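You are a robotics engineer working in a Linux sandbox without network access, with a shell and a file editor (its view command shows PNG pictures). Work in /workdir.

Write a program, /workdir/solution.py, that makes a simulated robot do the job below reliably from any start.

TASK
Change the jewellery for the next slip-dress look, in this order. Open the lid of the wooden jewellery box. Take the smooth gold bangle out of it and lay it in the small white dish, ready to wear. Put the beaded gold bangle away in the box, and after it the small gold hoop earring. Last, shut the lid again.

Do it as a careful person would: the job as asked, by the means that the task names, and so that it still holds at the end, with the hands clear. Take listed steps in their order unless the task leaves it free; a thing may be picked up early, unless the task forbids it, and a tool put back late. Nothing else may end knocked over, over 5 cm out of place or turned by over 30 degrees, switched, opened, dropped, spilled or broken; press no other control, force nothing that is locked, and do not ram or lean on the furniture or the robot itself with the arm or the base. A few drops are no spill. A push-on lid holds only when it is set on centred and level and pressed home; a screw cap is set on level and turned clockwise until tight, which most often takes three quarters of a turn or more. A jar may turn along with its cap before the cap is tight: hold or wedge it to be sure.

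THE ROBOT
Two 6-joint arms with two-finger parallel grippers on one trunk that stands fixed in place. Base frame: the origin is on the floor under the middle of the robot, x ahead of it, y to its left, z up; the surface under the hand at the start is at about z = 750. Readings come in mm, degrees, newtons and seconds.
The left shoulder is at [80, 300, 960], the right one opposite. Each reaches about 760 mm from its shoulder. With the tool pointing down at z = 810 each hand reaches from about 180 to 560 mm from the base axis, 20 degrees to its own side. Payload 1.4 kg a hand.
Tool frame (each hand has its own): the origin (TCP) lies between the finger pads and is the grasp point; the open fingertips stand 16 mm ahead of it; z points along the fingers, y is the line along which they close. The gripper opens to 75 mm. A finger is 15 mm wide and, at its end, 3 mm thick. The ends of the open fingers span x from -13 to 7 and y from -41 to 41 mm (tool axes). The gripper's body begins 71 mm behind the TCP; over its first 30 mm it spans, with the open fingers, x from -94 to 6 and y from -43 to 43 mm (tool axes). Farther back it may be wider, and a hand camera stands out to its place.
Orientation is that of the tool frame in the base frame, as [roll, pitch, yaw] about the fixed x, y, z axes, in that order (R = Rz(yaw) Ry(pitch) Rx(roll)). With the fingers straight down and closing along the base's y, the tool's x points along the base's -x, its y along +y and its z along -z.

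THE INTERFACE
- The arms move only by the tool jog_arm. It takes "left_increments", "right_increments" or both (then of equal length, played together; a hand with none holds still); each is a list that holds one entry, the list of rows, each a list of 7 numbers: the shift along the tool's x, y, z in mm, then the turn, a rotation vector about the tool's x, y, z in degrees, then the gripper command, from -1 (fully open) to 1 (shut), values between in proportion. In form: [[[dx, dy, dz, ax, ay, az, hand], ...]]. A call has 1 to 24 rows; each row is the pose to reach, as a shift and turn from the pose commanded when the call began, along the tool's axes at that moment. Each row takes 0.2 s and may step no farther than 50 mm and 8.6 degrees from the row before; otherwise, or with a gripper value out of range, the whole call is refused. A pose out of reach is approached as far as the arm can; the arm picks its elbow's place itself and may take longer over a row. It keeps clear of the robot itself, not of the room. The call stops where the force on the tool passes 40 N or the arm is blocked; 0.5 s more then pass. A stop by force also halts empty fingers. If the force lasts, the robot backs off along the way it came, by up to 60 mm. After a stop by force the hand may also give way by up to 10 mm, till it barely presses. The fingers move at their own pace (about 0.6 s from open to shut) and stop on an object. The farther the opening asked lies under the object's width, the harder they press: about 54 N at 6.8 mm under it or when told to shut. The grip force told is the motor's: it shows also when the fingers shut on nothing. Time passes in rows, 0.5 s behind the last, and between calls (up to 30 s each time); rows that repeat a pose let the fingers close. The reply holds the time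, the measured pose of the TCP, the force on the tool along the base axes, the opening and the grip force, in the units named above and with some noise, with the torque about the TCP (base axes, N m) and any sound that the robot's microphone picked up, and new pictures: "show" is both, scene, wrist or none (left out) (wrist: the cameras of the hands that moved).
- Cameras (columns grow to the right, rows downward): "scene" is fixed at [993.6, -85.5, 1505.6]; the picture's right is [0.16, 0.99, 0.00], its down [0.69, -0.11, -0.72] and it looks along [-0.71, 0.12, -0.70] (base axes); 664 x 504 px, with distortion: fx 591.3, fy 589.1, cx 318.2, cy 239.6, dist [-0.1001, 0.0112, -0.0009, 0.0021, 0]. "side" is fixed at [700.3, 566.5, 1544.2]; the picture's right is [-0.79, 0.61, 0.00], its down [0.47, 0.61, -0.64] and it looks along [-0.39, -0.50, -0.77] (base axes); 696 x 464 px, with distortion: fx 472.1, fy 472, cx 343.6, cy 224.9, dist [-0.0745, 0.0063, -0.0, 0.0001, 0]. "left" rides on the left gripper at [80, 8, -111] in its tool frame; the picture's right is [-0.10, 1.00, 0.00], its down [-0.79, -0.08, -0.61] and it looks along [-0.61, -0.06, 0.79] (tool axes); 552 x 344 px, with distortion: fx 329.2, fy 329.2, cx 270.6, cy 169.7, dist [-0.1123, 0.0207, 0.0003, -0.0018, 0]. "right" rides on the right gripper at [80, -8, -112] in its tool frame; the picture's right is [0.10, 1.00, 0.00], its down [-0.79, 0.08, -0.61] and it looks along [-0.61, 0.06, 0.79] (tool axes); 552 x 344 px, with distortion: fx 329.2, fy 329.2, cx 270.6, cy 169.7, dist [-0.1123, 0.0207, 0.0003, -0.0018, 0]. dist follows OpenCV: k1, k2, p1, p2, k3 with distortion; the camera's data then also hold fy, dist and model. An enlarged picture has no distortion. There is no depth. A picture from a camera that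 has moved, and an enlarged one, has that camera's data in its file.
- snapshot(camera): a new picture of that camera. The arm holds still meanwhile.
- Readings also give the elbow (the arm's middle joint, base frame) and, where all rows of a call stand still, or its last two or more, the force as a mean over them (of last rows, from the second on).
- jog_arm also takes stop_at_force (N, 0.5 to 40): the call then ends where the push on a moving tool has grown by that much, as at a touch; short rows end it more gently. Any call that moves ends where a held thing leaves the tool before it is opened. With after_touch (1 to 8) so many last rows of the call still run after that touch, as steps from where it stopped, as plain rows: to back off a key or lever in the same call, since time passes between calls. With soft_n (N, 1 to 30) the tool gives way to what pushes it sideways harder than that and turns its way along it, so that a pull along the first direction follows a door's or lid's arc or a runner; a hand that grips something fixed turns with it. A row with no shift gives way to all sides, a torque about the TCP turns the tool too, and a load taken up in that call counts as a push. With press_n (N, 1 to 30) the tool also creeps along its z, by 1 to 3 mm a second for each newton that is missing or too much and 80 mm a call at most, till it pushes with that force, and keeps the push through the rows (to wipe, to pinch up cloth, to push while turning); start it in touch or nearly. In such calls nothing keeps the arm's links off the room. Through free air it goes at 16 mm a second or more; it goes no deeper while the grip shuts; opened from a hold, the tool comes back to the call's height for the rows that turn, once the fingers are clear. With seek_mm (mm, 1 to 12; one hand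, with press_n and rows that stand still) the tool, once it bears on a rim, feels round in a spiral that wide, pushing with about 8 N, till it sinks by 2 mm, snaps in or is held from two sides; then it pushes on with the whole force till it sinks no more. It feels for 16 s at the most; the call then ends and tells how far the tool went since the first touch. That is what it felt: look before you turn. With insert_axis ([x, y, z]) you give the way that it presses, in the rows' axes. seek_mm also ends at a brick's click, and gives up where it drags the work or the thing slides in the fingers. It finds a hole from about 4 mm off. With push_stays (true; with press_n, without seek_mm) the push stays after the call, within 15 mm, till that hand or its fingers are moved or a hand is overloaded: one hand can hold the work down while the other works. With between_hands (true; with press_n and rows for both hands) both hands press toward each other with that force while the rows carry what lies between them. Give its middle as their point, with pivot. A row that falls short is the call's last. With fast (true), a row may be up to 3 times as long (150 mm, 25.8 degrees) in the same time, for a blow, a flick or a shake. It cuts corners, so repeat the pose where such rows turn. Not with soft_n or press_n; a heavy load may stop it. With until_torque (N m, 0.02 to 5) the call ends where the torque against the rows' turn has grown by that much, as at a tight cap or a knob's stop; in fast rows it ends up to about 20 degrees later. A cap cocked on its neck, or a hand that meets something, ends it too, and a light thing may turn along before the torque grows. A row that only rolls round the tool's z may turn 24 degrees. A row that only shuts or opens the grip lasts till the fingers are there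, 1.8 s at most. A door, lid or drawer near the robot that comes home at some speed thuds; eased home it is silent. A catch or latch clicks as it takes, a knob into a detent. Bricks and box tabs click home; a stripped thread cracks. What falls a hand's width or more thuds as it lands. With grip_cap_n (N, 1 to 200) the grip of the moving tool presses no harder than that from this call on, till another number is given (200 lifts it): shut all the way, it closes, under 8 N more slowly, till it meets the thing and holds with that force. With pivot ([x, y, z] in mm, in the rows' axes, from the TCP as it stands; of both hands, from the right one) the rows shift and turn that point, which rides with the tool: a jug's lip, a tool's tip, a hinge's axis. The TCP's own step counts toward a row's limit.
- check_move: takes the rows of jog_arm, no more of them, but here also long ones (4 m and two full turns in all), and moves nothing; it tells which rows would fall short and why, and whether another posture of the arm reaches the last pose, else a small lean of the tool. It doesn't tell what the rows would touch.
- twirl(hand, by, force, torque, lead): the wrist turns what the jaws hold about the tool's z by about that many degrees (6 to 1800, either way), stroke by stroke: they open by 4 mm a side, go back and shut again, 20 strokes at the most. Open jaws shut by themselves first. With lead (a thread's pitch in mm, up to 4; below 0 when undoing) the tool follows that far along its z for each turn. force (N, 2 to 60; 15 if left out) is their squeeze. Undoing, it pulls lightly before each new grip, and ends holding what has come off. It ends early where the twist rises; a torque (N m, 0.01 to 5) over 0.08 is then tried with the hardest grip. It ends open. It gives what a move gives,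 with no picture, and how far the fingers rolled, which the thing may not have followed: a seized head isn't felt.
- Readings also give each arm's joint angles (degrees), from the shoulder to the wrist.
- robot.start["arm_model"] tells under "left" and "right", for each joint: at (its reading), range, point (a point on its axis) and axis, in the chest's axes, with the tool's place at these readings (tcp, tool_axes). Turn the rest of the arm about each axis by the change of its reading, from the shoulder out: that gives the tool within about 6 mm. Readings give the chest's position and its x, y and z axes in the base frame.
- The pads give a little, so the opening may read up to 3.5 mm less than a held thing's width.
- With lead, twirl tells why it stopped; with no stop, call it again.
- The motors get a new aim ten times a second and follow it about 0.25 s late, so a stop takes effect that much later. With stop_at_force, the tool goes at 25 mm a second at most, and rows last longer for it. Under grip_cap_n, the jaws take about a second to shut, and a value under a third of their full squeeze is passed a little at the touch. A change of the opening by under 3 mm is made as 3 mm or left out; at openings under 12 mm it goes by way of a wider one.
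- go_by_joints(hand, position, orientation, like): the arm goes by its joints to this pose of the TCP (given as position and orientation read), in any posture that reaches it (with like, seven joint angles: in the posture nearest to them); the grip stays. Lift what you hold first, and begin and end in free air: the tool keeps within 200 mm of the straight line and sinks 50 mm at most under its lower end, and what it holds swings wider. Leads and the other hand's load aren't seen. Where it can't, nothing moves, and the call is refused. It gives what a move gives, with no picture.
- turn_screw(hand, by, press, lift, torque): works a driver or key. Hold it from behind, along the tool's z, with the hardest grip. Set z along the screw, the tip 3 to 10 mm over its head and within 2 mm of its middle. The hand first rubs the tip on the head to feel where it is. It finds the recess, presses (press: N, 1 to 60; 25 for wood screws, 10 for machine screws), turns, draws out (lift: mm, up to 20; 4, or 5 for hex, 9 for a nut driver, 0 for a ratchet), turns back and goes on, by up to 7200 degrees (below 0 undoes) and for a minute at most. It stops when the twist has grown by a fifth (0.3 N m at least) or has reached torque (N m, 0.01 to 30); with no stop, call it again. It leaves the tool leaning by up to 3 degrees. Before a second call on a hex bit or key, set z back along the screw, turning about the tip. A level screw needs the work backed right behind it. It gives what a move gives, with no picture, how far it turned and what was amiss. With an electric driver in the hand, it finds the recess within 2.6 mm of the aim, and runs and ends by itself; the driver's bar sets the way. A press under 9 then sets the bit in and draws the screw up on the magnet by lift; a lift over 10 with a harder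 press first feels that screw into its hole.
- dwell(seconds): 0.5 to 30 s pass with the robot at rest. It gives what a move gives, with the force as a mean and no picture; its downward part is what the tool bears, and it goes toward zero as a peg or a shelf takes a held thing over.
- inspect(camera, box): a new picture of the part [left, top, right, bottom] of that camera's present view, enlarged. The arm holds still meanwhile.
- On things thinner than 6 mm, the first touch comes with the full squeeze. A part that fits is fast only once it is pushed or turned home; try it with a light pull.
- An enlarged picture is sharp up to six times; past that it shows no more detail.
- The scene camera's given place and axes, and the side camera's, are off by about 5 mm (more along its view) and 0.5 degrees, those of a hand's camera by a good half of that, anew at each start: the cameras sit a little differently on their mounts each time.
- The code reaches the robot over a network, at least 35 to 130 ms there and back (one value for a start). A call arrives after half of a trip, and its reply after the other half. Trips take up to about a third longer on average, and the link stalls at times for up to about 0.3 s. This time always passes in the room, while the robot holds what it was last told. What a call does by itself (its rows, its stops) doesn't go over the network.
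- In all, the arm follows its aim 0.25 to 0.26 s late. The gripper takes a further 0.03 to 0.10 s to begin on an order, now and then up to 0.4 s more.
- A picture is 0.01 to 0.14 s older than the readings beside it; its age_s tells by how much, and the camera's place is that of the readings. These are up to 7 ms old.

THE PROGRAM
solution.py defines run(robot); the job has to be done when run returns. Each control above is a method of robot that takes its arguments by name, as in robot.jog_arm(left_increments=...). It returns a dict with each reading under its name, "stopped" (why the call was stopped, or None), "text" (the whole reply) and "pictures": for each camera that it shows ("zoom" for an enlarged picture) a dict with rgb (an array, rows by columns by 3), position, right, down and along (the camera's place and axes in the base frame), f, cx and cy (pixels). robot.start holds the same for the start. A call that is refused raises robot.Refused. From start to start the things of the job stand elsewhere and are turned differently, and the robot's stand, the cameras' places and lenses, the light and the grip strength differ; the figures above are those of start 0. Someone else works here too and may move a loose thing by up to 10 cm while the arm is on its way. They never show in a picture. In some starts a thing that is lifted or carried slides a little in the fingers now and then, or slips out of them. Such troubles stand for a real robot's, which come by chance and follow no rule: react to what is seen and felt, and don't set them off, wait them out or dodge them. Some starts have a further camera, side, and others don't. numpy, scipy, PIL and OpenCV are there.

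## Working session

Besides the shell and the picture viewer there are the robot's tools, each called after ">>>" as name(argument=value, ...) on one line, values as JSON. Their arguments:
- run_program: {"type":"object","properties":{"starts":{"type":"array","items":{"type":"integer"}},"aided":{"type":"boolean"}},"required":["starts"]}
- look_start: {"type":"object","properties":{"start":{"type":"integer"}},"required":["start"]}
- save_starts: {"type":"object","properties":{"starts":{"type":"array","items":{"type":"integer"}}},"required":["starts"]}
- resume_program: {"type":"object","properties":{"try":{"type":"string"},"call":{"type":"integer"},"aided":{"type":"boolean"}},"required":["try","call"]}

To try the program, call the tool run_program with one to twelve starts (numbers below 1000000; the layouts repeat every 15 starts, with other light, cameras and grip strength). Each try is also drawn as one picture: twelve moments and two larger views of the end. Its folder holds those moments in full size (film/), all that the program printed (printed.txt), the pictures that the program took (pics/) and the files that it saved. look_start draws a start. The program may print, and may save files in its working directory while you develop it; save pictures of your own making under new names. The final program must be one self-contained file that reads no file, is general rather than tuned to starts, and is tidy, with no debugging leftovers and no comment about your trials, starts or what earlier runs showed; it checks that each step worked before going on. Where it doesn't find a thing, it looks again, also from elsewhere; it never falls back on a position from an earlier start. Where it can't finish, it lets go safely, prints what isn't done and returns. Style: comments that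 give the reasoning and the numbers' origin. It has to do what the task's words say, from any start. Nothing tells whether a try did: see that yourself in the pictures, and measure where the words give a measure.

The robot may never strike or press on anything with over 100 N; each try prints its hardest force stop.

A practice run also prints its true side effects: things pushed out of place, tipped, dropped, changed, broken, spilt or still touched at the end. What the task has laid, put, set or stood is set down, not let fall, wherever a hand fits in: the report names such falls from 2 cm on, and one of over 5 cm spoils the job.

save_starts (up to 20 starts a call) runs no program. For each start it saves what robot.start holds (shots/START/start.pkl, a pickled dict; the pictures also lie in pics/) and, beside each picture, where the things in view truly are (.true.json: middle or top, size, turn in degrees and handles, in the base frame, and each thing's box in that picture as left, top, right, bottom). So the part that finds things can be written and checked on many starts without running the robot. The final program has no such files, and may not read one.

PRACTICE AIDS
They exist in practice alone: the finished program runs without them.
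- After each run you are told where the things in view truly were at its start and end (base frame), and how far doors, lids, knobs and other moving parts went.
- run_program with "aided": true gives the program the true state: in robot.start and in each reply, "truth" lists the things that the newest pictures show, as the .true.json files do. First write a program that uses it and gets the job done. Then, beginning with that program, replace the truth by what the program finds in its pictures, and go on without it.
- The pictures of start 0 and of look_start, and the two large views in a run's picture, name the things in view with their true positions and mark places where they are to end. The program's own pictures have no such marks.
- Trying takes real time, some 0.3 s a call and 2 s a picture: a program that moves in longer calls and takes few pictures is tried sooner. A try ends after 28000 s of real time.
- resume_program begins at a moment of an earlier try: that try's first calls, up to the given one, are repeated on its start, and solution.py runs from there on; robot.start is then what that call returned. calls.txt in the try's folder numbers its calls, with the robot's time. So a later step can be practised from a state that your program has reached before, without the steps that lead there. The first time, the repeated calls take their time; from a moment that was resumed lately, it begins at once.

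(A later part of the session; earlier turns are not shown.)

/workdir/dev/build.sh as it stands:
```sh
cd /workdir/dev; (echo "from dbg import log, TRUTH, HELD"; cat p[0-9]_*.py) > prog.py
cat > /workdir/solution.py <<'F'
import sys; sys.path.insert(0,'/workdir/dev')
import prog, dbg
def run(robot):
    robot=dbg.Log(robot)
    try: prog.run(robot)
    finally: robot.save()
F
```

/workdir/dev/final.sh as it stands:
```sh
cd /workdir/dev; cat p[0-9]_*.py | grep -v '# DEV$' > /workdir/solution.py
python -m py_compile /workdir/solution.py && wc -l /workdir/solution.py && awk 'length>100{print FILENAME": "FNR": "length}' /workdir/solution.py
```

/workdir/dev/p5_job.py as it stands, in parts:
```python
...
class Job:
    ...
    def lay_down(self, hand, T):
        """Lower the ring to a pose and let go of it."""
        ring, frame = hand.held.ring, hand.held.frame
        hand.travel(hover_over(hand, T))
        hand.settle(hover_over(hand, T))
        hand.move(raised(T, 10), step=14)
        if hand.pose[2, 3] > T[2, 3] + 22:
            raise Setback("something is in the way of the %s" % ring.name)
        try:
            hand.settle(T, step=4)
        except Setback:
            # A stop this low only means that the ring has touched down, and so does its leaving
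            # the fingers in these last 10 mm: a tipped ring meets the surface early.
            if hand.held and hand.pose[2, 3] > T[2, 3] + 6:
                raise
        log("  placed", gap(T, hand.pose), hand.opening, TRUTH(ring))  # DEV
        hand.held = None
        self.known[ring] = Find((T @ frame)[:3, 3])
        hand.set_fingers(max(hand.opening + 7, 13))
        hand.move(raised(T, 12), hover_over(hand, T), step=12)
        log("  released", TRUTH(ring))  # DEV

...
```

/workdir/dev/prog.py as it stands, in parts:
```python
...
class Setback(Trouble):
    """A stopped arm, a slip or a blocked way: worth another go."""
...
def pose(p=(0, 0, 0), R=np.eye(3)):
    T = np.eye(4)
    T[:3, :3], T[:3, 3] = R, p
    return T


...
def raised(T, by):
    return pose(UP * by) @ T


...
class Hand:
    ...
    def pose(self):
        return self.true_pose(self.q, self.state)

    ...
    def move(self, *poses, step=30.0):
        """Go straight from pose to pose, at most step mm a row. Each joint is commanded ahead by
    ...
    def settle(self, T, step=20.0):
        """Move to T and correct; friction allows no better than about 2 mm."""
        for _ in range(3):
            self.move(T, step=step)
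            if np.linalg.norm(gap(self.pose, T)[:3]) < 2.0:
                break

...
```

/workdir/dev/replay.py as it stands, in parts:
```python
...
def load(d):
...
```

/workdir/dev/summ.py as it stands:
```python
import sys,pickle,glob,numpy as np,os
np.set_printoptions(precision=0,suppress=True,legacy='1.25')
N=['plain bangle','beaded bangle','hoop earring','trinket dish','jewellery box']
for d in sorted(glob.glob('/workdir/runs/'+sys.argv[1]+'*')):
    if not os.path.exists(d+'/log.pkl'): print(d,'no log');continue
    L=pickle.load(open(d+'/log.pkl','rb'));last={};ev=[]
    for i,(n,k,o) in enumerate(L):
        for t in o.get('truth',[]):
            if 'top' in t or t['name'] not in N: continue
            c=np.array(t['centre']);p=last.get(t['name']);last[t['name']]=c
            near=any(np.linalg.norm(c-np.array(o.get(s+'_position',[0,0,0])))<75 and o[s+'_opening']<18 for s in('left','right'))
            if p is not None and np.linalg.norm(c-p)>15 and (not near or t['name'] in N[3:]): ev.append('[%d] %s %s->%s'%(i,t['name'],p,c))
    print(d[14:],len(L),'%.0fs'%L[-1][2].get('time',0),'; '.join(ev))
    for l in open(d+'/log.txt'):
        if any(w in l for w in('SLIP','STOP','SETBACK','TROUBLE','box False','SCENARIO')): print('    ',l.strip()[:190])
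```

>>> run_program(starts=[700224,700592,700480,700096], aided=true)

```text
start 700224: the program ran to its end; ended at 392 s after 240 calls; force stops 0; side effects: none; picture: runs/042_start700224/film.png
truly, at the start (base frame, mm): jewellery box lid middle [479.0, -60.0, 804.0], turned to -0.0 degrees (shut 0.0, open 105.0); trinket dish top [396.0, 135.0, 754.0], turned -134.0 degrees; beaded bangle middle [446.0, 346.0, 755.0], turned 146.0 degrees; hoop earring middle [499.0, -218.0, 752.0], turned 155.0 degrees; notebook cover middle [440.0, -423.0, 757.0], turned to 0.0 degrees (shut 178.0, open 0.0); trinket dish middle [396.0, 135.0, 759.0], turned -134.0 degrees; green pen middle [463.0, -514.0, 763.0], turned -1.0 degrees; ribbon marker middle [305.0, -496.0, 733.0]; jewellery box middle [480.0, -60.0, 775.0], turned 0.0 degrees; open notebook middle [440.0, -575.0, 755.0], turned 0.0 degrees; scented candle middle [718.0, 297.0, 806.0], turned -40.0 degrees; soft leather tie belt middle [757.0, -362.0, 768.0], its own corners [[744.0, -378.0, 779.0], [769.0, -347.0, 776.0], [762.0, -343.0, 754.0], [737.0, -373.0, 754.0]], 8% lying open; scented candle middle [762.0, 392.0, 806.0], turned 0.0 degrees; round tray middle [775.0, 338.0, 757.0], turned 0.0 degrees; spiral notepad middle [713.0, 84.0, 754.0], turned -55.0 degrees; scented candle middle [815.0, 318.0, 800.0], turned -75.0 degrees
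truly, at the end (base frame, mm): jewellery box lid middle [479.0, -58.0, 804.0], turned to -0.0 degrees (shut 0.0, open 105.0); plain bangle middle [396.0, 139.0, 759.0], turned -3.0 degrees; trinket dish top [396.0, 137.0, 754.0], turned -135.0 degrees; beaded bangle middle [477.0, -36.0, 761.0], turned 130.0 degrees; jewellery box top [480.0, -58.0, 756.0], turned 3.0 degrees; hoop earring middle [475.0, -104.0, 758.0], turned -114.0 degrees; notebook cover middle [440.0, -423.0, 757.0], turned to 0.0 degrees (shut 178.0, open 0.0); trinket dish middle [396.0, 137.0, 759.0], turned -135.0 degrees; ribbon marker middle [305.0, -496.0, 733.0]; green pen middle [463.0, -514.0, 763.0], turned -1.0 degrees; jewellery box middle [480.0, -58.0, 775.0], turned 3.0 degrees; open notebook middle [440.0, -575.0, 755.0], turned 0.0 degrees; scented candle middle [718.0, 297.0, 806.0], turned -40.0 degrees; scented candle middle [762.0, 392.0, 806.0], turned 0.0 degrees
truly, parts that move: jewellery box lid turns from 0 (shut) to 105 (open) degrees: -0 at the start, -0 to 105 on the way, -0 at the end; notebook cover turns from 178 (shut) to 0 (open) degrees: 0 at the start, 0 to 0 on the way, 0 at the end
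Trying again: the box isn't seen where it was
Trying again: the place for the smooth bangle isn't where it was

start 700592: the program ran to its end; ended at 304 s after 197 calls; force stops 0; side effects: none; picture: runs/042_start700592/film.png
truly, at the start (base frame, mm): jewellery box lid middle [429.0, -110.0, 804.0], turned to -0.0 degrees (shut 0.0, open 105.0); trinket dish top [329.0, 82.0, 754.0], turned -177.0 degrees; beaded bangle middle [343.0, 245.0, 755.0], turned 122.0 degrees; hoop earring middle [282.0, -322.0, 752.0], turned 89.0 degrees; notebook cover middle [390.0, -473.0, 757.0], turned to 0.0 degrees (shut 178.0, open 0.0); jewellery box middle [430.0, -110.0, 775.0], turned 0.0 degrees; trinket dish middle [329.0, 82.0, 759.0], turned -177.0 degrees; green pen middle [413.0, -564.0, 763.0], turned -1.0 degrees; scented candle middle [668.0, 247.0, 806.0], turned -40.0 degrees; ribbon marker middle [255.0, -546.0, 733.0]; scented candle middle [712.0, 342.0, 806.0], turned 0.0 degrees; open notebook middle [390.0, -625.0, 755.0], turned 0.0 degrees; soft leather tie belt middle [707.0, -412.0, 768.0], its own corners [[694.0, -428.0, 779.0], [719.0, -397.0, 776.0], [712.0, -393.0, 754.0], [687.0, -423.0, 754.0]], 8% lying open; round tray middle [725.0, 288.0, 757.0], turned 0.0 degrees; scented candle middle [765.0, 268.0, 800.0], turned -75.0 degrees; spiral notepad middle [663.0, 34.0, 754.0], turned -55.0 degrees
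truly, at the end (base frame, mm): jewellery box lid middle [432.0, -107.0, 804.0], turned to -0.0 degrees (shut 0.0, open 105.0); plain bangle middle [322.0, 85.0, 759.0], turned -59.0 degrees; trinket dish top [324.0, 86.0, 754.0], turned 164.0 degrees; beaded bangle middle [426.0, -86.0, 761.0], turned 131.0 degrees; jewellery box top [433.0, -107.0, 756.0], turned 2.0 degrees; hoop earring middle [425.0, -153.0, 758.0], turned -160.0 degrees; notebook cover middle [390.0, -473.0, 757.0], turned to 0.0 degrees (shut 178.0, open 0.0); jewellery box middle [433.0, -107.0, 775.0], turned 2.0 degrees; trinket dish middle [324.0, 86.0, 759.0], turned 164.0 degrees; green pen middle [413.0, -564.0, 763.0], turned -1.0 degrees; ribbon marker middle [255.0, -546.0, 733.0]; open notebook middle [390.0, -625.0, 755.0], turned 0.0 degrees; scented candle middle [668.0, 247.0, 806.0], turned -40.0 degrees; scented candle middle [712.0, 342.0, 806.0], turned 0.0 degrees; soft leather tie belt middle [707.0, -412.0, 768.0], its own corners [[694.0, -428.0, 779.0], [719.0, -397.0, 776.0], [712.0, -393.0, 754.0], [687.0, -423.0, 754.0]], 8% lying open; round tray middle [725.0, 288.0, 757.0], turned 0.0 degrees
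truly, parts that move: jewellery box lid turns from 0 (shut) to 105 (open) degrees: -0 at the start, -0 to 105 on the way, -0 at the end; notebook cover turns from 178 (shut) to 0 (open) degrees: 0 at the start, 0 to 0 on the way, 0 at the end
Trying again: the left arm was stopped: the ring has slipped out

start 700480: the program ran to its end; ended at 269 s after 169 calls; force stops 0; side effects: none; picture: runs/042_start700480/film.png
truly, at the start (base frame, mm): jewellery box lid middle [479.0, -60.0, 804.0], turned to -0.0 degrees (shut 0.0, open 105.0); trinket dish top [472.0, 109.0, 754.0], turned 109.0 degrees; beaded bangle middle [412.0, 374.0, 755.0], turned 0.0 degrees; hoop earring middle [357.0, -187.0, 752.0], turned 148.0 degrees; notebook cover middle [440.0, -423.0, 757.0], turned to 0.0 degrees (shut 178.0, open 0.0); trinket dish middle [472.0, 109.0, 759.0], turned 109.0 degrees; green pen middle [463.0, -514.0, 763.0], turned -1.0 degrees; jewellery box middle [480.0, -60.0, 775.0], turned 0.0 degrees; open notebook middle [440.0, -575.0, 755.0], turned 0.0 degrees; scented candle middle [718.0, 297.0, 806.0], turned -40.0 degrees; scented candle middle [762.0, 392.0, 806.0], turned 0.0 degrees; round tray middle [775.0, 338.0, 757.0], turned 0.0 degrees; spiral notepad middle [713.0, 84.0, 754.0], turned -55.0 degrees; scented candle middle [815.0, 318.0, 800.0], turned -75.0 degrees
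truly, at the end (base frame, mm): jewellery box lid middle [476.0, -60.0, 804.0], turned to -0.0 degrees (shut 0.0, open 105.0); plain bangle middle [470.0, 110.0, 759.0], turned -3.0 degrees; trinket dish top [472.0, 109.0, 754.0], turned 109.0 degrees; beaded bangle middle [469.0, -38.0, 761.0], turned -30.0 degrees; jewellery box top [477.0, -60.0, 756.0], turned 1.0 degrees; hoop earring middle [470.0, -106.0, 758.0], turned -130.0 degrees; notebook cover middle [440.0, -423.0, 757.0], turned to 0.0 degrees (shut 178.0, open 0.0); ribbon marker middle [305.0, -496.0, 733.0]; trinket dish middle [472.0, 109.0, 759.0], turned 109.0 degrees; green pen middle [463.0, -514.0, 763.0], turned -1.0 degrees; jewellery box middle [477.0, -60.0, 775.0], turned 1.0 degrees; open notebook middle [440.0, -575.0, 755.0], turned 0.0 degrees; scented candle middle [718.0, 297.0, 806.0], turned -40.0 degrees
truly, parts that move: jewellery box lid turns from 0 (shut) to 105 (open) degrees: -0 at the start, -0 to 105 on the way, -0 at the end; notebook cover turns from 178 (shut) to 0 (open) degrees: 0 at the start, 0 to 0 on the way, 0 at the end

start 700096: the program ran to its end; ended at 281 s after 173 calls; force stops 0; side effects: none; picture: runs/042_start700096/film.png
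truly, at the start (base frame, mm): jewellery box lid middle [479.0, -60.0, 804.0], turned to -0.0 degrees (shut 0.0, open 105.0); trinket dish top [393.0, 125.0, 754.0], turned 92.0 degrees; beaded bangle middle [519.0, 329.0, 755.0], turned -58.0 degrees; hoop earring middle [446.0, -227.0, 752.0], turned 173.0 degrees; notebook cover middle [440.0, -423.0, 757.0], turned to 0.0 degrees (shut 178.0, open 0.0); trinket dish middle [393.0, 125.0, 759.0], turned 92.0 degrees; green pen middle [463.0, -514.0, 763.0], turned -1.0 degrees; jewellery box middle [480.0, -60.0, 775.0], turned 0.0 degrees; open notebook middle [440.0, -575.0, 755.0], turned 0.0 degrees; scented candle middle [718.0, 297.0, 806.0], turned -40.0 degrees; soft leather tie belt middle [757.0, -362.0, 768.0], its own corners [[744.0, -378.0, 779.0], [769.0, -347.0, 776.0], [762.0, -343.0, 754.0], [737.0, -373.0, 754.0]], 8% lying open; scented candle middle [762.0, 392.0, 806.0], turned 0.0 degrees; round tray middle [775.0, 338.0, 757.0], turned 0.0 degrees; spiral notepad middle [713.0, 84.0, 754.0], turned -55.0 degrees; scented candle middle [815.0, 318.0, 800.0], turned -75.0 degrees
truly, at the end (base frame, mm): jewellery box lid middle [480.0, -58.0, 804.0], turned to -0.0 degrees (shut 0.0, open 105.0); plain bangle middle [392.0, 125.0, 759.0], turned -51.0 degrees; trinket dish top [394.0, 125.0, 754.0], turned 91.0 degrees; beaded bangle middle [474.0, -36.0, 761.0], turned -76.0 degrees; jewellery box top [481.0, -58.0, 756.0], turned 1.0 degrees; hoop earring middle [478.0, -96.0, 758.0], turned -109.0 degrees; notebook cover middle [440.0, -423.0, 757.0], turned to 0.0 degrees (shut 178.0, open 0.0); trinket dish middle [394.0, 125.0, 759.0], turned 91.0 degrees; ribbon marker middle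 [305.0, -496.0, 733.0]; green pen middle [463.0, -514.0, 763.0], turned -1.0 degrees; jewellery box middle [481.0, -58.0, 775.0], turned 1.0 degrees; open notebook middle [440.0, -575.0, 755.0], turned 0.0 degrees; scented candle middle [718.0, 297.0, 806.0], turned -40.0 degrees; soft leather tie belt middle [757.0, -362.0, 768.0], its own corners [[744.0, -378.0, 779.0], [769.0, -347.0, 776.0], [762.0, -343.0, 754.0], [737.0, -373.0, 754.0]], 8% lying open
truly, parts that move: jewellery box lid turns from 0 (shut) to 105 (open) degrees: -0 at the start, -0 to 105 on the way, -0 at the end; notebook cover turns from 178 (shut) to 0 (open) degrees: 0 at the start, 0 to 0 on the way, 0 at the end
```

```bash
cd /workdir && cp dev/old/solution_v3.py solution.py; python dev/summ.py 042
```

```text
042_start700096 174 281s 
042_start700224 241 392s 
     [73]    box False [481.2 -56.5   2.4   0. ] [0. 0. 0. 0.] (0.5151515151515151, 132, 69) -0.0
     [73] SETBACK the box isn't seen where it was
     [81]    box False [481.1 -55.6   2.4  -0.5] [0. 0. 0. 0.] (0.5153846153846153, 130, 67) -0.0
     [119] SETBACK the place for the smooth bangle isn't where it was
042_start700480 170 269s 
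042_start700592 198 304s 
     [87] SLIP stopped in row 3 (left hand): the held thing left the tool; the commanded pose is now the measured one 0.0 [363.   93.4 784.7] ([327.0, 80.0, 758.0], -55.0, 3)
     [87] STOP the ring has slipped out 0.0 [363.   93.4 784.7]
     [87] SETBACK the left arm was stopped: the ring has slipped out
```

```bash
cd /workdir && cat > /tmp/tl.py <<'E'
import glob,re,collections,pickle,numpy as np,sys
sys.path.insert(0,'/workdir/dev')
from scipy.spatial.transform import Rotation as Ro
S=collections.defaultdict(list)
for d in sorted(glob.glob('/workdir/runs/0[2-9]*/log.txt')):
    if d.split('/')[3][:3]<'022': continue
    plan=None;plans=[];w=None
    for l in open(d):
        m=re.search(r'plan (\w+) (smooth bangle|beaded bangle|earring) (\[.*\])',l)
        if m:
            o=eval(m.group(3))
            if o: plans.append((m.group(2),min(o,key=lambda x:float(x[0]))))
        m=re.search(r'down \[.*\] \[(.*)\] \(\[(.*)\], (.*), (\d+)\)',l)
        if m: t0=int(m.group(4));z0=float(m.group(2).split(',')[2]);dz=float(m.group(1).split()[2]);dn=l
        m=re.search(r'lifted (\S+) \(\[.*\], (.*), (\d+)\)',l)
        if m and plans and t0<4:
            ring,o=plans[-1];S[(ring,o[2],o[3])].append((int(m.group(3)),float(m.group(1)),d.split('/')[3][9:]))
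for k in sorted(S):
    if k[0]=='smooth bangle': print(k[1:],' '.join('%d(%.1f|%d)'%(t,w,int(s)%15) for t,w,s in sorted(S[k])))
    else: print(k,' '.join('%d'%t for t,w,s in sorted(S[k])))
E
python /tmp/tl.py; grep "^\[\(7[2-9]\|8[0-8]\)\]" runs/042_start700592/log.txt | sed 's/  */ /g' | cut -c1-260 | grep -v "match\|propped"
```

```text
('beaded bangle', 5, 0) 1
('beaded bangle', 20, 0) 0 0 0 0 0 0 0 1 1 1 1 1 1 1 1 1 1 1 1 1 1 1 1 1 1 1 1 1 1 1 1 1 1 1 1 1 1 2 2
('beaded bangle', 25, 0) 1 1 1 1 1 1 1 1 2
('beaded bangle', 30, 0) 0 1 1 1
('earring', 0, -9) 1
('earring', 0, 0) 0 0 0 0 1 1 1 1 1 1 1 1 1 1 1 1 1 1 1 1 1 1 1 1 1 1 2 2 3 3
('earring', 5, 0) 0 2
('earring', 10, 0) 0 1 1 2
('earring', 20, 0) 10 11 14 19 19 21
('earring', 25, 0) 2 6 14 14 15
(0, 0) 1(7.3|3)
(10, 9) 1(7.4|6)
(15, 0) 0(4.8|2) 0(4.8|9)
(20, 0) 2(4.8|8) 2(4.9|9) 3(4.8|0) 5(4.9|5) 8(4.8|4) 10(4.7|1) 10(4.8|9) 10(4.8|9) 11(4.8|12) 12(4.6|8) 12(4.8|3) 12(4.8|9) 12(4.9|11) 12(4.9|11) 13(4.9|14) 15(4.8|3) 15(4.9|8) 15(4.9|4) 16(4.8|2) 16(4.8|14) 17(4.8|8) 19(4.8|5) 20(4.8|6) 29(5.5|2) 30(5.1|5) 30(5.8|4)
(25, 0) 2(4.6|10) 2(4.8|0) 2(4.9|9) 3(4.8|4) 3(4.8|7) 5(5.0|5) 7(4.8|13) 7(4.9|13) 8(4.9|10) 10(4.7|9) 10(4.8|8) 10(4.8|8) 10(4.9|7) 10(4.9|9) 10(6.0|13) 12(4.8|6) 12(4.9|9) 14(4.7|1) 15(4.8|8) 16(4.9|8) 23(5.0|1) 29(5.0|2) 30(5.4|2) 30(5.4|2)
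[72] box True [ 443.1 -114. 0.3 105.2] [ 0.2 -1.8 -0.2 0.4] (0.991869918699187, 123, 24) 104.9
[72] off inf
[72] plan left smooth bangle [('10.9', -2, 20, 0, -1), ('10.8', -2, 25, 0, -1), ('11.6', -2, 30, 0, -1), ('15.7', -17, 30, 0, 1), ('12.6', -2, 35, 0, -1), ('12.9', -2, 35, 0, 1)]
[76] hover [0. 2.4 0. ] 0.84 0.69
[79] down [-1.2 2.6 1.4] [ 1. 0.2 -1.2 0.1 -0. 0. ] ([434.0, -107.0, 759.0], 1.0, 0)
[80] width 6.6 [ 2. 0.4 -1.4 -0.1 -0.3 0.1] ([435.0, -107.0, 759.0], 2.0, 0)
[81] lifted 5.4 ([423.0, -101.0, 796.0], -7.0, 30)
[81] way 36.0 0 15
[84] in hand 0.40 [-17.2 -21.3 -27.9]
[87] SLIP stopped in row 3 (left hand): the held thing left the tool; the commanded pose is now the measured one 0.0 [363. 93.4 784.7] ([327.0, 80.0, 758.0], -55.0, 3)
[87] STOP the ring has slipped out 0.0 [363. 93.4 784.7]
[87] SETBACK the left arm was stopped: the ring has slipped out
```

```bash
cd /workdir && cat > /tmp/dt.py <<'E'
import pickle,glob,sys,numpy as np
for d in sys.argv[1:]:
    L=pickle.load(open(d+'/log.pkl','rb'));last=None;s=''
    for i,(n,k,o) in enumerate(L):
        T={t['name']:t for t in o.get('truth',[]) if 'top' not in t}
        t=T.get('trinket dish')
        if t:
            c=(*t['centre'][:2],t['yaw'])
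            if last and np.abs(np.subtract(c,last)).max()>1.5: s+=' [%d] %s op%.0f z%.0f;'%(i,np.round((np.subtract(c,last)+180)%360-180).astype(int).tolist(),o.get('left_opening',-1),o.get('left_position',[0,0,0])[2])
            last=c
    print(d[5:],s)
E
python /tmp/dt.py runs/04[012]_start* runs/035* runs/032* | cut -c1-250; grep "^\[\(8[89]\|9[0-9]\|10[0-9]\|11[0-2]\)\]" runs/042_start700592/log.txt | sed 's/  */ /g' | cut -c1-140 | grep -v "match\|propped"
```

```text
040_start25502 
040_start700208 
040_start700224 
040_start700304 
040_start700352  [111] [0, 2, -3] op24 z772; [112] [-1, -1, 0] op5 z770; [121] [2, 4, -3] op13 z774;
040_start700400 
040_start700464  [97] [1, 2, 0] op13 z777;
041_start700224  [121] [2, 0, 0] op5 z778; [122] [-2, 1, 0] op13 z777;
041_start700384  [92] [4, 0, 0] op5 z781; [93] [-4, 3, -6] op13 z781;
041_start700592  [108] [2, 5, -1] op24 z774; [109] [1, -2, 4] op8 z770; [110] [0, -3, 4] op8 z797; [119] [0, 2, -1] op15 z774;
041_start700624 
042_start700096 
042_start700224  [155] [0, 2, -1] op13 z776;
042_start700480 
042_start700592  [87] [0, -1, -2] op0 z780; [105] [2, 3, 0] op24 z772; [106] [-7, 3, -19] op5 z770; [107] [0, -1, 2] op5 z796;
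035_start10808 
035_start113 
035_start2401 
035_start98 
032_start68 
032_start83 
[93] box True [ 443.1 -113.9 0.3 105.8] [ 0.1 0.1 -0. 0.5] (0.9921259842519685, 127, 29) 105.0
[98] off -9.76890111571909
[98] plan left smooth bangle [('10.0', -39, 0, 0, -1), ('10.0', -39, 0, 0, 1), ('10.6', -39, 5, 0, -1), ('10.6', -39, 5, 0, 1), ('11.2', -39
[102] hover [2.4 1.2 0. ] 0.85 0.81
[105] down [ 2.3 0.5 -1. ] [-0.1 -0.5 2.3 -0.1 0.2 0.1] ([329.0, 83.0, 764.0], -54.0, 16)
[106] width 4.8 [ 0.9 -1.1 0. -0.4 0. 0.1] ([327.0, 82.0, 764.0], -60.0, 17)
[107] lifted 4.8 ([327.0, 84.0, 789.0], -60.0, 16)
[110] in hand 0.72 [ 8.2 7.3 -0.7]
```

```bash
cd /workdir && python - <<'E'
p='dev/p5_job.py';s=open(p).read()
old=s[s.index("        hand.move(raised(T, 10), step=14)\n"):s.index('        log("  placed"')]
new='''        try:
            hand.move(raised(T, 10), step=14)
            if hand.pose[2, 3] > T[2, 3] + 22:
                raise Setback("something is in the way of the %s" % ring.name)
            hand.settle(T, step=4)
        except Setback:
            # A stop this low only means that the ring has touched down. A bangle that is tipped
            # by 30 degrees does so 15 mm early, which may push it out of the fingers.
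            if hand.pose[2, 3] > T[2, 3] + (6 if hand.held else 15):
                raise
'''
open(p,'w').write(s.replace(old,new))
E
sh dev/build.sh; sed -n '/def lay_down/,/def place(/p' dev/p5_job.py
```

```text
    def lay_down(self, hand, T):
        """Lower the ring to a pose and let go of it."""
        ring, frame = hand.held.ring, hand.held.frame
        hand.travel(hover_over(hand, T))
        hand.settle(hover_over(hand, T))
        try:
            hand.move(raised(T, 10), step=14)
            if hand.pose[2, 3] > T[2, 3] + 22:
                raise Setback("something is in the way of the %s" % ring.name)
            hand.settle(T, step=4)
        except Setback:
            # A stop this low only means that the ring has touched down. A bangle that is tipped
            # by 30 degrees does so 15 mm early, which may push it out of the fingers.
            if hand.pose[2, 3] > T[2, 3] + (6 if hand.held else 15):
                raise
        log("  placed", gap(T, hand.pose), hand.opening, TRUTH(ring))  # DEV
        hand.held = None
        self.known[ring] = Find((T @ frame)[:3, 3])
        hand.set_fingers(max(hand.opening + 7, 13))
        hand.move(raised(T, 12), hover_over(hand, T), step=12)
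        log("  released", TRUTH(ring))  # DEV

    def place(self, ring, grasp, goal):
```

>>> run_program(starts=[700592,700352,700112,700544,700288,700496], aided=true)

```text
start 700592: the program ran to its end; ended at 271 s after 171 calls; force stops 0; side effects: none; picture: runs/043_start700592/film.png
truly, at the start (base frame, mm): jewellery box lid middle [429.0, -110.0, 804.0], turned to -0.0 degrees (shut 0.0, open 105.0); trinket dish top [329.0, 82.0, 754.0], turned -177.0 degrees; beaded bangle middle [343.0, 245.0, 755.0], turned 122.0 degrees; hoop earring middle [282.0, -322.0, 752.0], turned 89.0 degrees; notebook cover middle [390.0, -473.0, 757.0], turned to 0.0 degrees (shut 178.0, open 0.0); jewellery box middle [430.0, -110.0, 775.0], turned 0.0 degrees; trinket dish middle [329.0, 82.0, 759.0], turned -177.0 degrees; green pen middle [413.0, -564.0, 763.0], turned -1.0 degrees; scented candle middle [668.0, 247.0, 806.0], turned -40.0 degrees; ribbon marker middle [255.0, -546.0, 733.0]; scented candle middle [712.0, 342.0, 806.0], turned 0.0 degrees; open notebook middle [390.0, -625.0, 755.0], turned 0.0 degrees; soft leather tie belt middle [707.0, -412.0, 768.0], its own corners [[694.0, -428.0, 779.0], [719.0, -397.0, 776.0], [712.0, -393.0, 754.0], [687.0, -423.0, 754.0]], 8% lying open; round tray middle [725.0, 288.0, 757.0], turned 0.0 degrees; scented candle middle [765.0, 268.0, 800.0], turned -75.0 degrees; spiral notepad middle [663.0, 34.0, 754.0], turned -55.0 degrees
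truly, at the end (base frame, mm): jewellery box lid middle [434.0, -108.0, 804.0], turned to -0.0 degrees (shut 0.0, open 105.0); plain bangle middle [329.0, 87.0, 759.0], turned -17.0 degrees; trinket dish top [331.0, 86.0, 754.0], turned -179.0 degrees; beaded bangle middle [429.0, -87.0, 761.0], turned 130.0 degrees; jewellery box top [435.0, -108.0, 756.0], turned 2.0 degrees; hoop earring middle [427.0, -155.0, 758.0], turned -157.0 degrees; notebook cover middle [390.0, -473.0, 757.0], turned to 0.0 degrees (shut 178.0, open 0.0); jewellery box middle [435.0, -108.0, 775.0], turned 2.0 degrees; trinket dish middle [331.0, 86.0, 759.0], turned -179.0 degrees; green pen middle [413.0, -564.0, 763.0], turned -1.0 degrees; ribbon marker middle [255.0, -546.0, 733.0]; open notebook middle [390.0, -625.0, 755.0], turned 0.0 degrees; scented candle middle [668.0, 247.0, 806.0], turned -40.0 degrees; scented candle middle [712.0, 342.0, 806.0], turned 0.0 degrees; soft leather tie belt middle [707.0, -412.0, 768.0], its own corners [[694.0, -428.0, 779.0], [719.0, -397.0, 776.0], [712.0, -393.0, 754.0], [687.0, -423.0, 754.0]], 8% lying open; round tray middle [725.0, 288.0, 757.0], turned 0.0 degrees
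truly, parts that move: jewellery box lid turns from 0 (shut) to 105 (open) degrees: -0 at the start, -0 to 105 on the way, -0 at the end; notebook cover turns from 178 (shut) to 0 (open) degrees: 0 at the start, 0 to 0 on the way, 0 at the end

start 700352: the program ran to its end; ended at 281 s after 173 calls; force stops 0; side effects: none; picture: runs/043_start700352/film.png
truly, at the start (base frame, mm): jewellery box lid middle [429.0, -110.0, 804.0], turned to -0.0 degrees (shut 0.0, open 105.0); trinket dish top [329.0, 82.0, 754.0], turned -177.0 degrees; beaded bangle middle [343.0, 245.0, 755.0], turned 122.0 degrees; hoop earring middle [282.0, -322.0, 752.0], turned 89.0 degrees; notebook cover middle [390.0, -473.0, 757.0], turned to 0.0 degrees (shut 178.0, open 0.0); jewellery box middle [430.0, -110.0, 775.0], turned 0.0 degrees; trinket dish middle [329.0, 82.0, 759.0], turned -177.0 degrees; scented candle middle [668.0, 247.0, 806.0], turned -40.0 degrees; green pen middle [413.0, -564.0, 763.0], turned -1.0 degrees; ribbon marker middle [255.0, -546.0, 733.0]; scented candle middle [712.0, 342.0, 806.0], turned 0.0 degrees; open notebook middle [390.0, -625.0, 755.0], turned 0.0 degrees; soft leather tie belt middle [707.0, -412.0, 768.0], its own corners [[694.0, -428.0, 779.0], [719.0, -397.0, 776.0], [712.0, -393.0, 754.0], [687.0, -423.0, 754.0]], 8% lying open; round tray middle [725.0, 288.0, 757.0], turned 0.0 degrees; scented candle middle [765.0, 268.0, 800.0], turned -75.0 degrees; spiral notepad middle [663.0, 34.0, 754.0], turned -55.0 degrees
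truly, at the end (base frame, mm): jewellery box lid middle [431.0, -107.0, 804.0], turned to -0.0 degrees (shut 0.0, open 105.0); plain bangle middle [328.0, 78.0, 759.0], turned -47.0 degrees; trinket dish top [332.0, 80.0, 754.0], turned 174.0 degrees; beaded bangle middle [426.0, -85.0, 761.0], turned 131.0 degrees; jewellery box top [432.0, -107.0, 756.0], turned 1.0 degrees; hoop earring middle [426.0, -154.0, 758.0], turned -172.0 degrees; notebook cover middle [390.0, -473.0, 757.0], turned to 0.0 degrees (shut 178.0, open 0.0); jewellery box middle [432.0, -107.0, 775.0], turned 1.0 degrees; trinket dish middle [332.0, 80.0, 759.0], turned 174.0 degrees; green pen middle [413.0, -564.0, 763.0], turned -1.0 degrees; ribbon marker middle [255.0, -546.0, 733.0]; open notebook middle [390.0, -625.0, 755.0], turned 0.0 degrees; scented candle middle [668.0, 247.0, 806.0], turned -40.0 degrees; scented candle middle [712.0, 342.0, 806.0], turned 0.0 degrees; soft leather tie belt middle [707.0, -412.0, 768.0], its own corners [[694.0, -428.0, 779.0], [719.0, -397.0, 776.0], [712.0, -393.0, 754.0], [687.0, -423.0, 754.0]], 8% lying open; round tray middle [725.0, 288.0, 757.0], turned 0.0 degrees
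truly, parts that move: jewellery box lid turns from 0 (shut) to 105 (open) degrees: -0 at the start, -0 to 105 on the way, -0 at the end; notebook cover turns from 178 (shut) to 0 (open) degrees: 0 at the start, 0 to 0 on the way, 0 at the end

start 700112: the program ran to its end; ended at 290 s after 180 calls; force stops 0; side effects: none; picture: runs/043_start700112/film.png
truly, at the start (base frame, mm): jewellery box lid middle [429.0, -110.0, 804.0], turned to -0.0 degrees (shut 0.0, open 105.0); trinket dish top [329.0, 82.0, 754.0], turned -177.0 degrees; beaded bangle middle [343.0, 245.0, 755.0], turned 122.0 degrees; hoop earring middle [282.0, -322.0, 752.0], turned 89.0 degrees; notebook cover middle [390.0, -473.0, 757.0], turned to 0.0 degrees (shut 178.0, open 0.0); jewellery box middle [430.0, -110.0, 775.0], turned 0.0 degrees; trinket dish middle [329.0, 82.0, 759.0], turned -177.0 degrees; scented candle middle [668.0, 247.0, 806.0], turned -40.0 degrees; green pen middle [413.0, -564.0, 763.0], turned -1.0 degrees; ribbon marker middle [255.0, -546.0, 733.0]; scented candle middle [712.0, 342.0, 806.0], turned 0.0 degrees; open notebook middle [390.0, -625.0, 755.0], turned 0.0 degrees; soft leather tie belt middle [707.0, -412.0, 768.0], its own corners [[694.0, -428.0, 779.0], [719.0, -397.0, 776.0], [712.0, -393.0, 754.0], [687.0, -423.0, 754.0]], 8% lying open; round tray middle [725.0, 288.0, 757.0], turned 0.0 degrees; scented candle middle [765.0, 268.0, 800.0], turned -75.0 degrees; spiral notepad middle [663.0, 34.0, 754.0], turned -55.0 degrees
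truly, at the end (base frame, mm): jewellery box lid middle [425.0, -108.0, 804.0], turned to -0.0 degrees (shut 0.0, open 105.0); plain bangle middle [331.0, 83.0, 758.0], turned -31.0 degrees; trinket dish top [329.0, 82.0, 754.0], turned -177.0 degrees; beaded bangle middle [418.0, -86.0, 761.0], turned 122.0 degrees; jewellery box top [426.0, -108.0, 756.0], turned 0.0 degrees; hoop earring middle [413.0, -154.0, 758.0], turned -165.0 degrees; notebook cover middle [390.0, -473.0, 757.0], turned to 0.0 degrees (shut 178.0, open 0.0); jewellery box middle [426.0, -108.0, 775.0], turned 0.0 degrees; trinket dish middle [329.0, 82.0, 759.0], turned -177.0 degrees; green pen middle [413.0, -564.0, 763.0], turned -1.0 degrees; ribbon marker middle [255.0, -546.0, 733.0]; open notebook middle [390.0, -625.0, 755.0], turned 0.0 degrees; scented candle middle [668.0, 247.0, 806.0], turned -40.0 degrees; scented candle middle [712.0, 342.0, 806.0], turned 0.0 degrees; soft leather tie belt middle [707.0, -412.0, 768.0], its own corners [[694.0, -428.0, 779.0], [719.0, -397.0, 776.0], [712.0, -393.0, 754.0], [687.0, -423.0, 754.0]], 8% lying open; round tray middle [725.0, 288.0, 757.0], turned 0.0 degrees
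truly, parts that move: jewellery box lid turns from 0 (shut) to 105 (open) degrees: -0 at the start, -0 to 105 on the way, -0 at the end; notebook cover turns from 178 (shut) to 0 (open) degrees: 0 at the start, 0 to 0 on the way, 0 at the end
Trying again: the box isn't seen where it was

start 700544: the program ran to its end; ended at 272 s after 170 calls; force stops 0; side effects: none; picture: runs/043_start700544/film.png
truly, at the start (base frame, mm): jewellery box lid middle [429.0, -10.0, 804.0], turned to -0.0 degrees (shut 0.0, open 105.0); trinket dish top [372.0, 140.0, 754.0], turned 4.0 degrees; beaded bangle middle [415.0, 409.0, 755.0], turned -3.0 degrees; hoop earring middle [319.0, -178.0, 752.0], turned -118.0 degrees; notebook cover middle [390.0, -373.0, 757.0], turned to 0.0 degrees (shut 178.0, open 0.0); green pen middle [413.0, -464.0, 763.0], turned -1.0 degrees; trinket dish middle [372.0, 140.0, 759.0], turned 4.0 degrees; open notebook middle [390.0, -525.0, 755.0], turned 0.0 degrees; ribbon marker middle [255.0, -446.0, 733.0]; scented candle middle [668.0, 347.0, 806.0], turned -40.0 degrees; jewellery box middle [430.0, -10.0, 775.0], turned 0.0 degrees; soft leather tie belt middle [707.0, -312.0, 768.0], its own corners [[694.0, -328.0, 779.0], [719.0, -297.0, 776.0], [712.0, -293.0, 754.0], [687.0, -323.0, 754.0]], 8% lying open; spiral notepad middle [663.0, 134.0, 754.0], turned -55.0 degrees; scented candle middle [712.0, 442.0, 806.0], turned 0.0 degrees; round tray middle [725.0, 388.0, 757.0], turned 0.0 degrees; scented candle middle [765.0, 368.0, 800.0], turned -75.0 degrees
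truly, at the end (base frame, mm): jewellery box lid middle [432.0, -9.0, 804.0], turned to -0.0 degrees (shut 0.0, open 105.0); plain bangle middle [374.0, 145.0, 759.0], turned -46.0 degrees; trinket dish top [374.0, 143.0, 754.0], turned 5.0 degrees; beaded bangle middle [425.0, 14.0, 761.0], turned -30.0 degrees; jewellery box top [433.0, -9.0, 756.0], turned 0.0 degrees; hoop earring middle [422.0, -54.0, 758.0], turned -72.0 degrees; notebook cover middle [390.0, -373.0, 757.0], turned to 0.0 degrees (shut 178.0, open 0.0); green pen middle [413.0, -464.0, 763.0], turned -1.0 degrees; trinket dish middle [374.0, 143.0, 759.0], turned 5.0 degrees; ribbon marker middle [255.0, -446.0, 733.0]; open notebook middle [390.0, -525.0, 755.0], turned 0.0 degrees; jewellery box middle [433.0, -9.0, 775.0], turned 0.0 degrees; scented candle middle [668.0, 347.0, 806.0], turned -40.0 degrees; soft leather tie belt middle [707.0, -312.0, 768.0], its own corners [[694.0, -328.0, 779.0], [719.0, -297.0, 776.0], [712.0, -293.0, 754.0], [687.0, -323.0, 754.0]], 8% lying open; spiral notepad middle [663.0, 134.0, 754.0], turned -55.0 degrees; scented candle middle [712.0, 442.0, 806.0], turned 0.0 degrees
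truly, parts that move: jewellery box lid turns from 0 (shut) to 105 (open) degrees: -0 at the start, -0 to 103.7 on the way, -0 at the end; notebook cover turns from 178 (shut) to 0 (open) degrees: 0 at the start, 0 to 0 on the way, 0 at the end

start 700288: the program ran to its end; ended at 281 s after 172 calls; force stops 0; side effects: none; picture: runs/043_start700288/film.png
truly, at the start (base frame, mm): jewellery box lid middle [479.0, -60.0, 804.0], turned to -0.0 degrees (shut 0.0, open 105.0); trinket dish top [513.0, 130.0, 754.0], turned 6.0 degrees; beaded bangle middle [341.0, 330.0, 755.0], turned -20.0 degrees; hoop earring middle [597.0, -218.0, 752.0], turned -63.0 degrees; notebook cover middle [440.0, -423.0, 757.0], turned to 0.0 degrees (shut 178.0, open 0.0); trinket dish middle [513.0, 130.0, 759.0], turned 6.0 degrees; green pen middle [463.0, -514.0, 763.0], turned -1.0 degrees; jewellery box middle [480.0, -60.0, 775.0], turned 0.0 degrees; open notebook middle [440.0, -575.0, 755.0], turned 0.0 degrees; scented candle middle [718.0, 297.0, 806.0], turned -40.0 degrees; soft leather tie belt middle [757.0, -362.0, 768.0], its own corners [[744.0, -378.0, 779.0], [769.0, -347.0, 776.0], [762.0, -343.0, 754.0], [737.0, -373.0, 754.0]], 8% lying open; scented candle middle [762.0, 392.0, 806.0], turned 0.0 degrees; round tray middle [775.0, 338.0, 757.0], turned 0.0 degrees; spiral notepad middle [713.0, 84.0, 754.0], turned -55.0 degrees; scented candle middle [815.0, 318.0, 800.0], turned -75.0 degrees
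truly, at the end (base frame, mm): jewellery box lid middle [478.0, -59.0, 804.0], turned to -0.0 degrees (shut 0.0, open 105.0); plain bangle middle [510.0, 132.0, 759.0], turned 1.0 degrees; trinket dish top [513.0, 130.0, 754.0], turned 6.0 degrees; beaded bangle middle [473.0, -37.0, 761.0], turned -32.0 degrees; jewellery box top [479.0, -59.0, 756.0], turned 1.0 degrees; hoop earring middle [465.0, -103.0, 758.0], turned -78.0 degrees; notebook cover middle [440.0, -423.0, 757.0], turned to 0.0 degrees (shut 178.0, open 0.0); ribbon marker middle [305.0, -496.0, 733.0]; trinket dish middle [513.0, 130.0, 759.0], turned 6.0 degrees; green pen middle [463.0, -514.0, 763.0], turned -1.0 degrees; jewellery box middle [479.0, -59.0, 775.0], turned 1.0 degrees; open notebook middle [440.0, -575.0, 755.0], turned 0.0 degrees; scented candle middle [718.0, 297.0, 806.0], turned -40.0 degrees
truly, parts that move: jewellery box lid turns from 0 (shut) to 105 (open) degrees: -0 at the start, -0 to 105 on the way, -0 at the end; notebook cover turns from 178 (shut) to 0 (open) degrees: 0 at the start, 0 to 0 on the way, 0 at the end

start 700496: the program ran to its end; ended at 294 s after 176 calls; force stops 0; side effects: none; picture: runs/043_start700496/film.png
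truly, at the start (base frame, mm): jewellery box lid middle [429.0, -10.0, 804.0], turned to -0.0 degrees (shut 0.0, open 105.0); trinket dish top [314.0, 191.0, 754.0], turned -8.0 degrees; beaded bangle middle [420.0, 398.0, 755.0], turned 91.0 degrees; hoop earring middle [496.0, -159.0, 752.0], turned 110.0 degrees; notebook cover middle [390.0, -373.0, 757.0], turned to 0.0 degrees (shut 178.0, open 0.0); trinket dish middle [314.0, 191.0, 759.0], turned -8.0 degrees; green pen middle [413.0, -464.0, 763.0], turned -1.0 degrees; open notebook middle [390.0, -525.0, 755.0], turned 0.0 degrees; scented candle middle [668.0, 347.0, 806.0], turned -40.0 degrees; jewellery box middle [430.0, -10.0, 775.0], turned 0.0 degrees; soft leather tie belt middle [707.0, -312.0, 768.0], its own corners [[694.0, -328.0, 779.0], [719.0, -297.0, 776.0], [712.0, -293.0, 754.0], [687.0, -323.0, 754.0]], 8% lying open; spiral notepad middle [663.0, 134.0, 754.0], turned -55.0 degrees; scented candle middle [712.0, 442.0, 806.0], turned 0.0 degrees; round tray middle [725.0, 388.0, 757.0], turned 0.0 degrees; scented candle middle [765.0, 368.0, 800.0], turned -75.0 degrees; old swing tag middle [730.0, -480.0, 750.0], turned 15.0 degrees
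truly, at the end (base frame, mm): jewellery box lid middle [429.0, -11.0, 804.0], turned to -0.0 degrees (shut 0.0, open 105.0); plain bangle middle [310.0, 190.0, 758.0], turned 0.0 degrees; trinket dish top [313.0, 188.0, 754.0], turned -9.0 degrees; beaded bangle middle [423.0, 13.0, 761.0], turned 69.0 degrees; jewellery box top [430.0, -11.0, 756.0], turned 0.0 degrees; hoop earring middle [422.0, -56.0, 758.0], turned -163.0 degrees; notebook cover middle [390.0, -373.0, 757.0], turned to 0.0 degrees (shut 178.0, open 0.0); trinket dish middle [313.0, 188.0, 759.0], turned -9.0 degrees; green pen middle [413.0, -464.0, 763.0], turned -1.0 degrees; open notebook middle [390.0, -525.0, 755.0], turned 0.0 degrees; jewellery box middle [430.0, -11.0, 775.0], turned 0.0 degrees; scented candle middle [668.0, 347.0, 806.0], turned -40.0 degrees; soft leather tie belt middle [707.0, -312.0, 768.0], its own corners [[694.0, -328.0, 779.0], [719.0, -297.0, 776.0], [712.0, -293.0, 754.0], [687.0, -323.0, 754.0]], 8% lying open; spiral notepad middle [663.0, 134.0, 754.0], turned -55.0 degrees; scented candle middle [712.0, 442.0, 806.0], turned 0.0 degrees
truly, parts that move: jewellery box lid turns from 0 (shut) to 105 (open) degrees: -0 at the start, -0 to 104.7 on the way, -0 at the end; notebook cover turns from 178 (shut) to 0 (open) degrees: 0 at the start, 0 to 0 on the way, 0 at the end
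```

```bash
cd /workdir && sh dev/final.sh; cp solution.py dev/old/solution_v4.py; python dev/summ.py 043; python /tmp/dt.py runs/043*| cut -c1-200
```

```text
1597 /workdir/solution.py
043_start700112 181 290s 
     [54]    box False [ 423.7 -108.5    0.     0. ] [0. 0. 0. 0.] (0.5112781954887218, 133, 70) -0.0
     [54] SETBACK the box isn't seen where it was
     [100] SLIP stopped in row 3 (left hand): the held thing left the tool; the commanded pose is now the measured one 0.0 [352.5 105.3 783.1] ([331.0, 83.0, 758.0], -31.0, 3)
     [100] STOP the ring has slipped out 0.0 [352.5 105.3 783.1]
043_start700288 173 281s 
043_start700352 174 281s 
     [93] SLIP stopped in row 3 (left hand): the held thing left the tool; the commanded pose is now the measured one 0.0 [364.1  93.4 779.3] ([329.0, 78.0, 759.0], -47.0, 5)
     [93] STOP the ring has slipped out 0.0 [364.1  93.4 779.3]
043_start700496 177 294s 
     [156]    box False [434.   -7.7   1.1 102.4] [0. 0. 0. 0.] (0.05084745762711865, 145, 59) 104.7
043_start700544 171 272s 
043_start700592 172 271s 
043_start700112 
043_start700288 
043_start700352  [92] [3, -2, -9] op5 z783;
043_start700496  [89] [-1, -3, -1] op13 z771;
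043_start700544  [90] [2, 3, 1] op13 z773;
043_start700592  [91] [2, 4, -2] op13 z772;
```

```bash
cd /workdir && for d in runs/04[23]_start* runs/040_start700304 runs/040_start25502; do echo $(basename $d | cut -c10-) L$(( $(basename $d | cut -c10-) % 15 )) $(grep -A9 -m1 "plan left smooth" $d/log.txt | grep "down\|width\|lifted" | sed 's/^\[[0-9]*\]//; s/\.0\b//g') | cut -c1-260; done; python - <<'E'
import pickle,numpy as np
np.set_printoptions(precision=1,suppress=True,legacy='1.25')
for d,a in(('042_start700592',78),('042_start700480',None)):
    L=pickle.load(open('/workdir/runs/%s/log.pkl'%d,'rb'))
    if a is None: a=[i for i,(n,k,o) in enumerate(L) if k.get('grip_cap_n')==20][0]-2
    for n,k,o in L[a:a+5]:
        t=[t for t in o['truth'] if t['name']=='plain bangle']
        print(o['left_position'],o['left_orientation'],o['left_opening'],o['left_finger_force'],o['left_contact_force'],o['left_joint angles'],t and (t[0]['centre'],t[0]['tilt'],t[0]['foot_top_z']))
E
```

```text
700096 L1 down [-0.7 1.2 0.8] [ 1.4 -0.4 -1. -0.1 -0. 0.1] ([480, -59, 759], 1, 0) width 6.8 [ 3. -1.3 -1.2 -0.2 -0.6 -0. ] ([483, -61, 759], 3, 0) lifted 4.7 ([467, -54, 816], -17, 14)
700224 L9 down [-1.3 2.8 2.6] [ 0.6 0.1 0.1 -0.1 0.2 -0.1] ([481, -58, 759], 2, 0) width 4.9 [ 1.2 1.2 0.2 0. -0.5 -0.1] ([476, -60, 760], 12, 1) lifted 4.9 ([473, -58, 807], 12, 2)
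700480 L10 down [-1.2 1. -0.3] [-1.2 -0.3 0. -0. 0.1 -0.1] ([482, -59, 759], 1, 0) width 4.9 [ 1.6 -1.9 0.3 -0.5 -0.8 0. ] ([478, -64, 762], 10, 6) lifted 4.9 ([474, -61, 822], 11, 8)
700592 L2 down [-1.2 2.6 1.4] [ 1. 0.2 -1.2 0.1 -0. 0. ] ([434, -107, 759], 1, 0) width 6.6 [ 2. 0.4 -1.4 -0.1 -0.3 0.1] ([435, -107, 759], 2, 0) lifted 5.4 ([423, -101, 796], -7, 30)
700112 L2 down [-1. 2.7 1.7] [ 0.1 0.2 -1.1 -0. -0.2 0.1] ([427, -109, 759], 1, 0) width 6.7 [ 1.5 0.3 -1.3 -0.1 -0.4 0. ] ([429, -108, 759], 3, 0) lifted 5.5 ([419, -102, 796], -4, 35)
700288 L13 down [-2. 1.1 -0.5] [-0.2 0.7 -0.8 0.3 0.1 0.1] ([480, -59, 759], 1, 0) width 4.8 [ 2.3 -1.3 -0.3 -0.3 -0.5 -0.2] ([478, -64, 761], 10, 4) lifted 4.8 ([472, -60, 815], 11, 6)
700352 L2 down [-1.4 2.5 1.2] [ 0.8 0.9 -1.1 0. 0.1 -0. ] ([434, -107, 759], 1, 0) width 6.7 [ 1.9 0.8 -1. 0.1 -0. 0.1] ([437, -107, 759], 8, 1) lifted 5.6 ([429, -105, 799], 0, 26)
700496 L11 down [-1.1 1.1 0.2] [-0.7 0.7 -0.6 -0. 0.1 -0. ] ([432, -8, 759], 1, 0) width 4.8 [ 1.6 -1.4 0.7 -0.5 -0.5 -0. ] ([429, -14, 763], 13, 7) lifted 4.8 ([426, -11, 815], 13, 9)
700544 L14 down [-0.1 0.7 0.7] [-0.5 0.3 -0.2 -0.1 0. -0.1] ([437, -8, 759], 1, 0) width 4.8 [ 2.3 -0.4 2. -0.4 -0.8 -0. ] ([432, -8, 765], -15, 11) lifted 4.8 ([428, -5, 813], -15, 12)
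700592 L2 down [-1. 2.8 2.2] [ 1.9 -2. -1. -0.3 -0.2 -0.1] ([436, -108, 759], 1, 0) width 6.3 [ 2.9 -1.4 -1.8 -0.2 -0.5 0. ] ([441, -109, 762], 11, 5) lifted 5.1 ([441, -106, 821], 20, 4)
700304 L14 down [-0.3 1.3 1.5] [-0.3 0.1 -1.6 0.2 0.1 0.1] ([432, -9, 759], 1, 0) width 7.5 [ 1.6 -0. -1.2 0.2 -0.5 0.1] ([435, -8, 760], 4, 2) lifted 4.8 ([423, -8, 821], -16, 16)
25502 L2 down [-1.7 4. 2.7] [ 0.1 0.2 -2.1 0.1 0.2 -0. ] ([433, -107, 759], 1, 0) width 7.4 [ 1.2 0.3 -2.1 0.1 0.1 -0.1] ([434, -106, 759], 1, 0) lifted 4.8 ([421, -103, 815], -22, 16)
[431.2, -74.1, 786.2] [177.6, 22.7, 172.5] 23.7 0.0 [-1.0, 0.4, 3.5] [47.5, 60.1, 0.0, 58.5, 45.3, 106.3, 38.1] ([434.0, -107.0, 759.0], 0, [755.0, 763.0])
[432.9, -73.2, 772.5] [177.7, 22.9, 172.6] 23.4 0.1 [1.1, -1.9, 3.8] [47.3, 61.0, 0.0, 59.9, 42.7, 106.2, 38.0] ([434.0, -107.0, 759.0], 0, [755.0, 763.0])
[433.9, -73.0, 772.3] [177.8, 23.2, 172.7] 6.6 35.9 [-3.9, 4.0, 4.2] [47.2, 60.8, 0.0, 60.4, 42.0, 106.4, 37.9] ([435.0, -107.0, 759.0], 0, [755.0, 763.0])
[431.5, -70.4, 825.8] [177.1, 22.4, 172.3] 5.4 17.0 [3.9, -4.1, -2.2] [47.2, 57.3, 0.0, 54.5, 52.4, 106.3, 37.8] ([423.0, -101.0, 796.0], 30, [767.0, 825.0])
[289.6, 117.5, 842.6] [179.4, 23.2, 136.4] 5.4 17.3 [1.8, -3.2, -0.2] [38.3, 2.4, 0.0, 135.9, 18.5, 88.5, -4.8] ([265.0, 98.0, 816.0], 30, [788.0, 845.0])
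[473.2, -95.1, 792.2] [-176.9, 25.1, 171.6] 23.9 0.0 [-5.3, 5.3, -0.3] [44.8, 67.2, 0.0, 44.1, 46.4, 102.1, 33.4] ([482.0, -59.0, 759.0], 0, [755.0, 763.0])
[470.2, -95.4, 777.8] [-177.0, 25.1, 171.4] 23.8 0.1 [3.7, -3.6, 4.2] [45.1, 67.5, 0.0, 46.7, 43.4, 102.2, 33.5] ([482.0, -59.0, 759.0], 0, [755.0, 763.0])
[473.0, -97.1, 778.2] [-176.6, 26.1, 171.7] 4.9 20.4 [1.6, -1.5, 3.7] [45.1, 67.1, 0.0, 47.7, 41.9, 102.4, 33.4] ([478.0, -64.0, 762.0], 6, [753.0, 771.0])
[470.6, -93.1, 838.1] [-177.5, 24.7, 171.3] 4.9 21.0 [-6.4, 6.0, -1.1] [44.9, 65.9, 0.0, 36.1, 56.3, 102.2, 33.3] ([474.0, -61.0, 822.0], 8, [811.0, 832.0])
[419.5, 130.4, 843.3] [-178.1, 24.7, 156.5] 4.9 20.5 [3.6, -2.7, -1.5] [24.6, 21.7, 0.0, 111.8, 21.6, 88.5, 0.9] ([429.0, 159.0, 829.0], 9, [818.0, 840.0])
```

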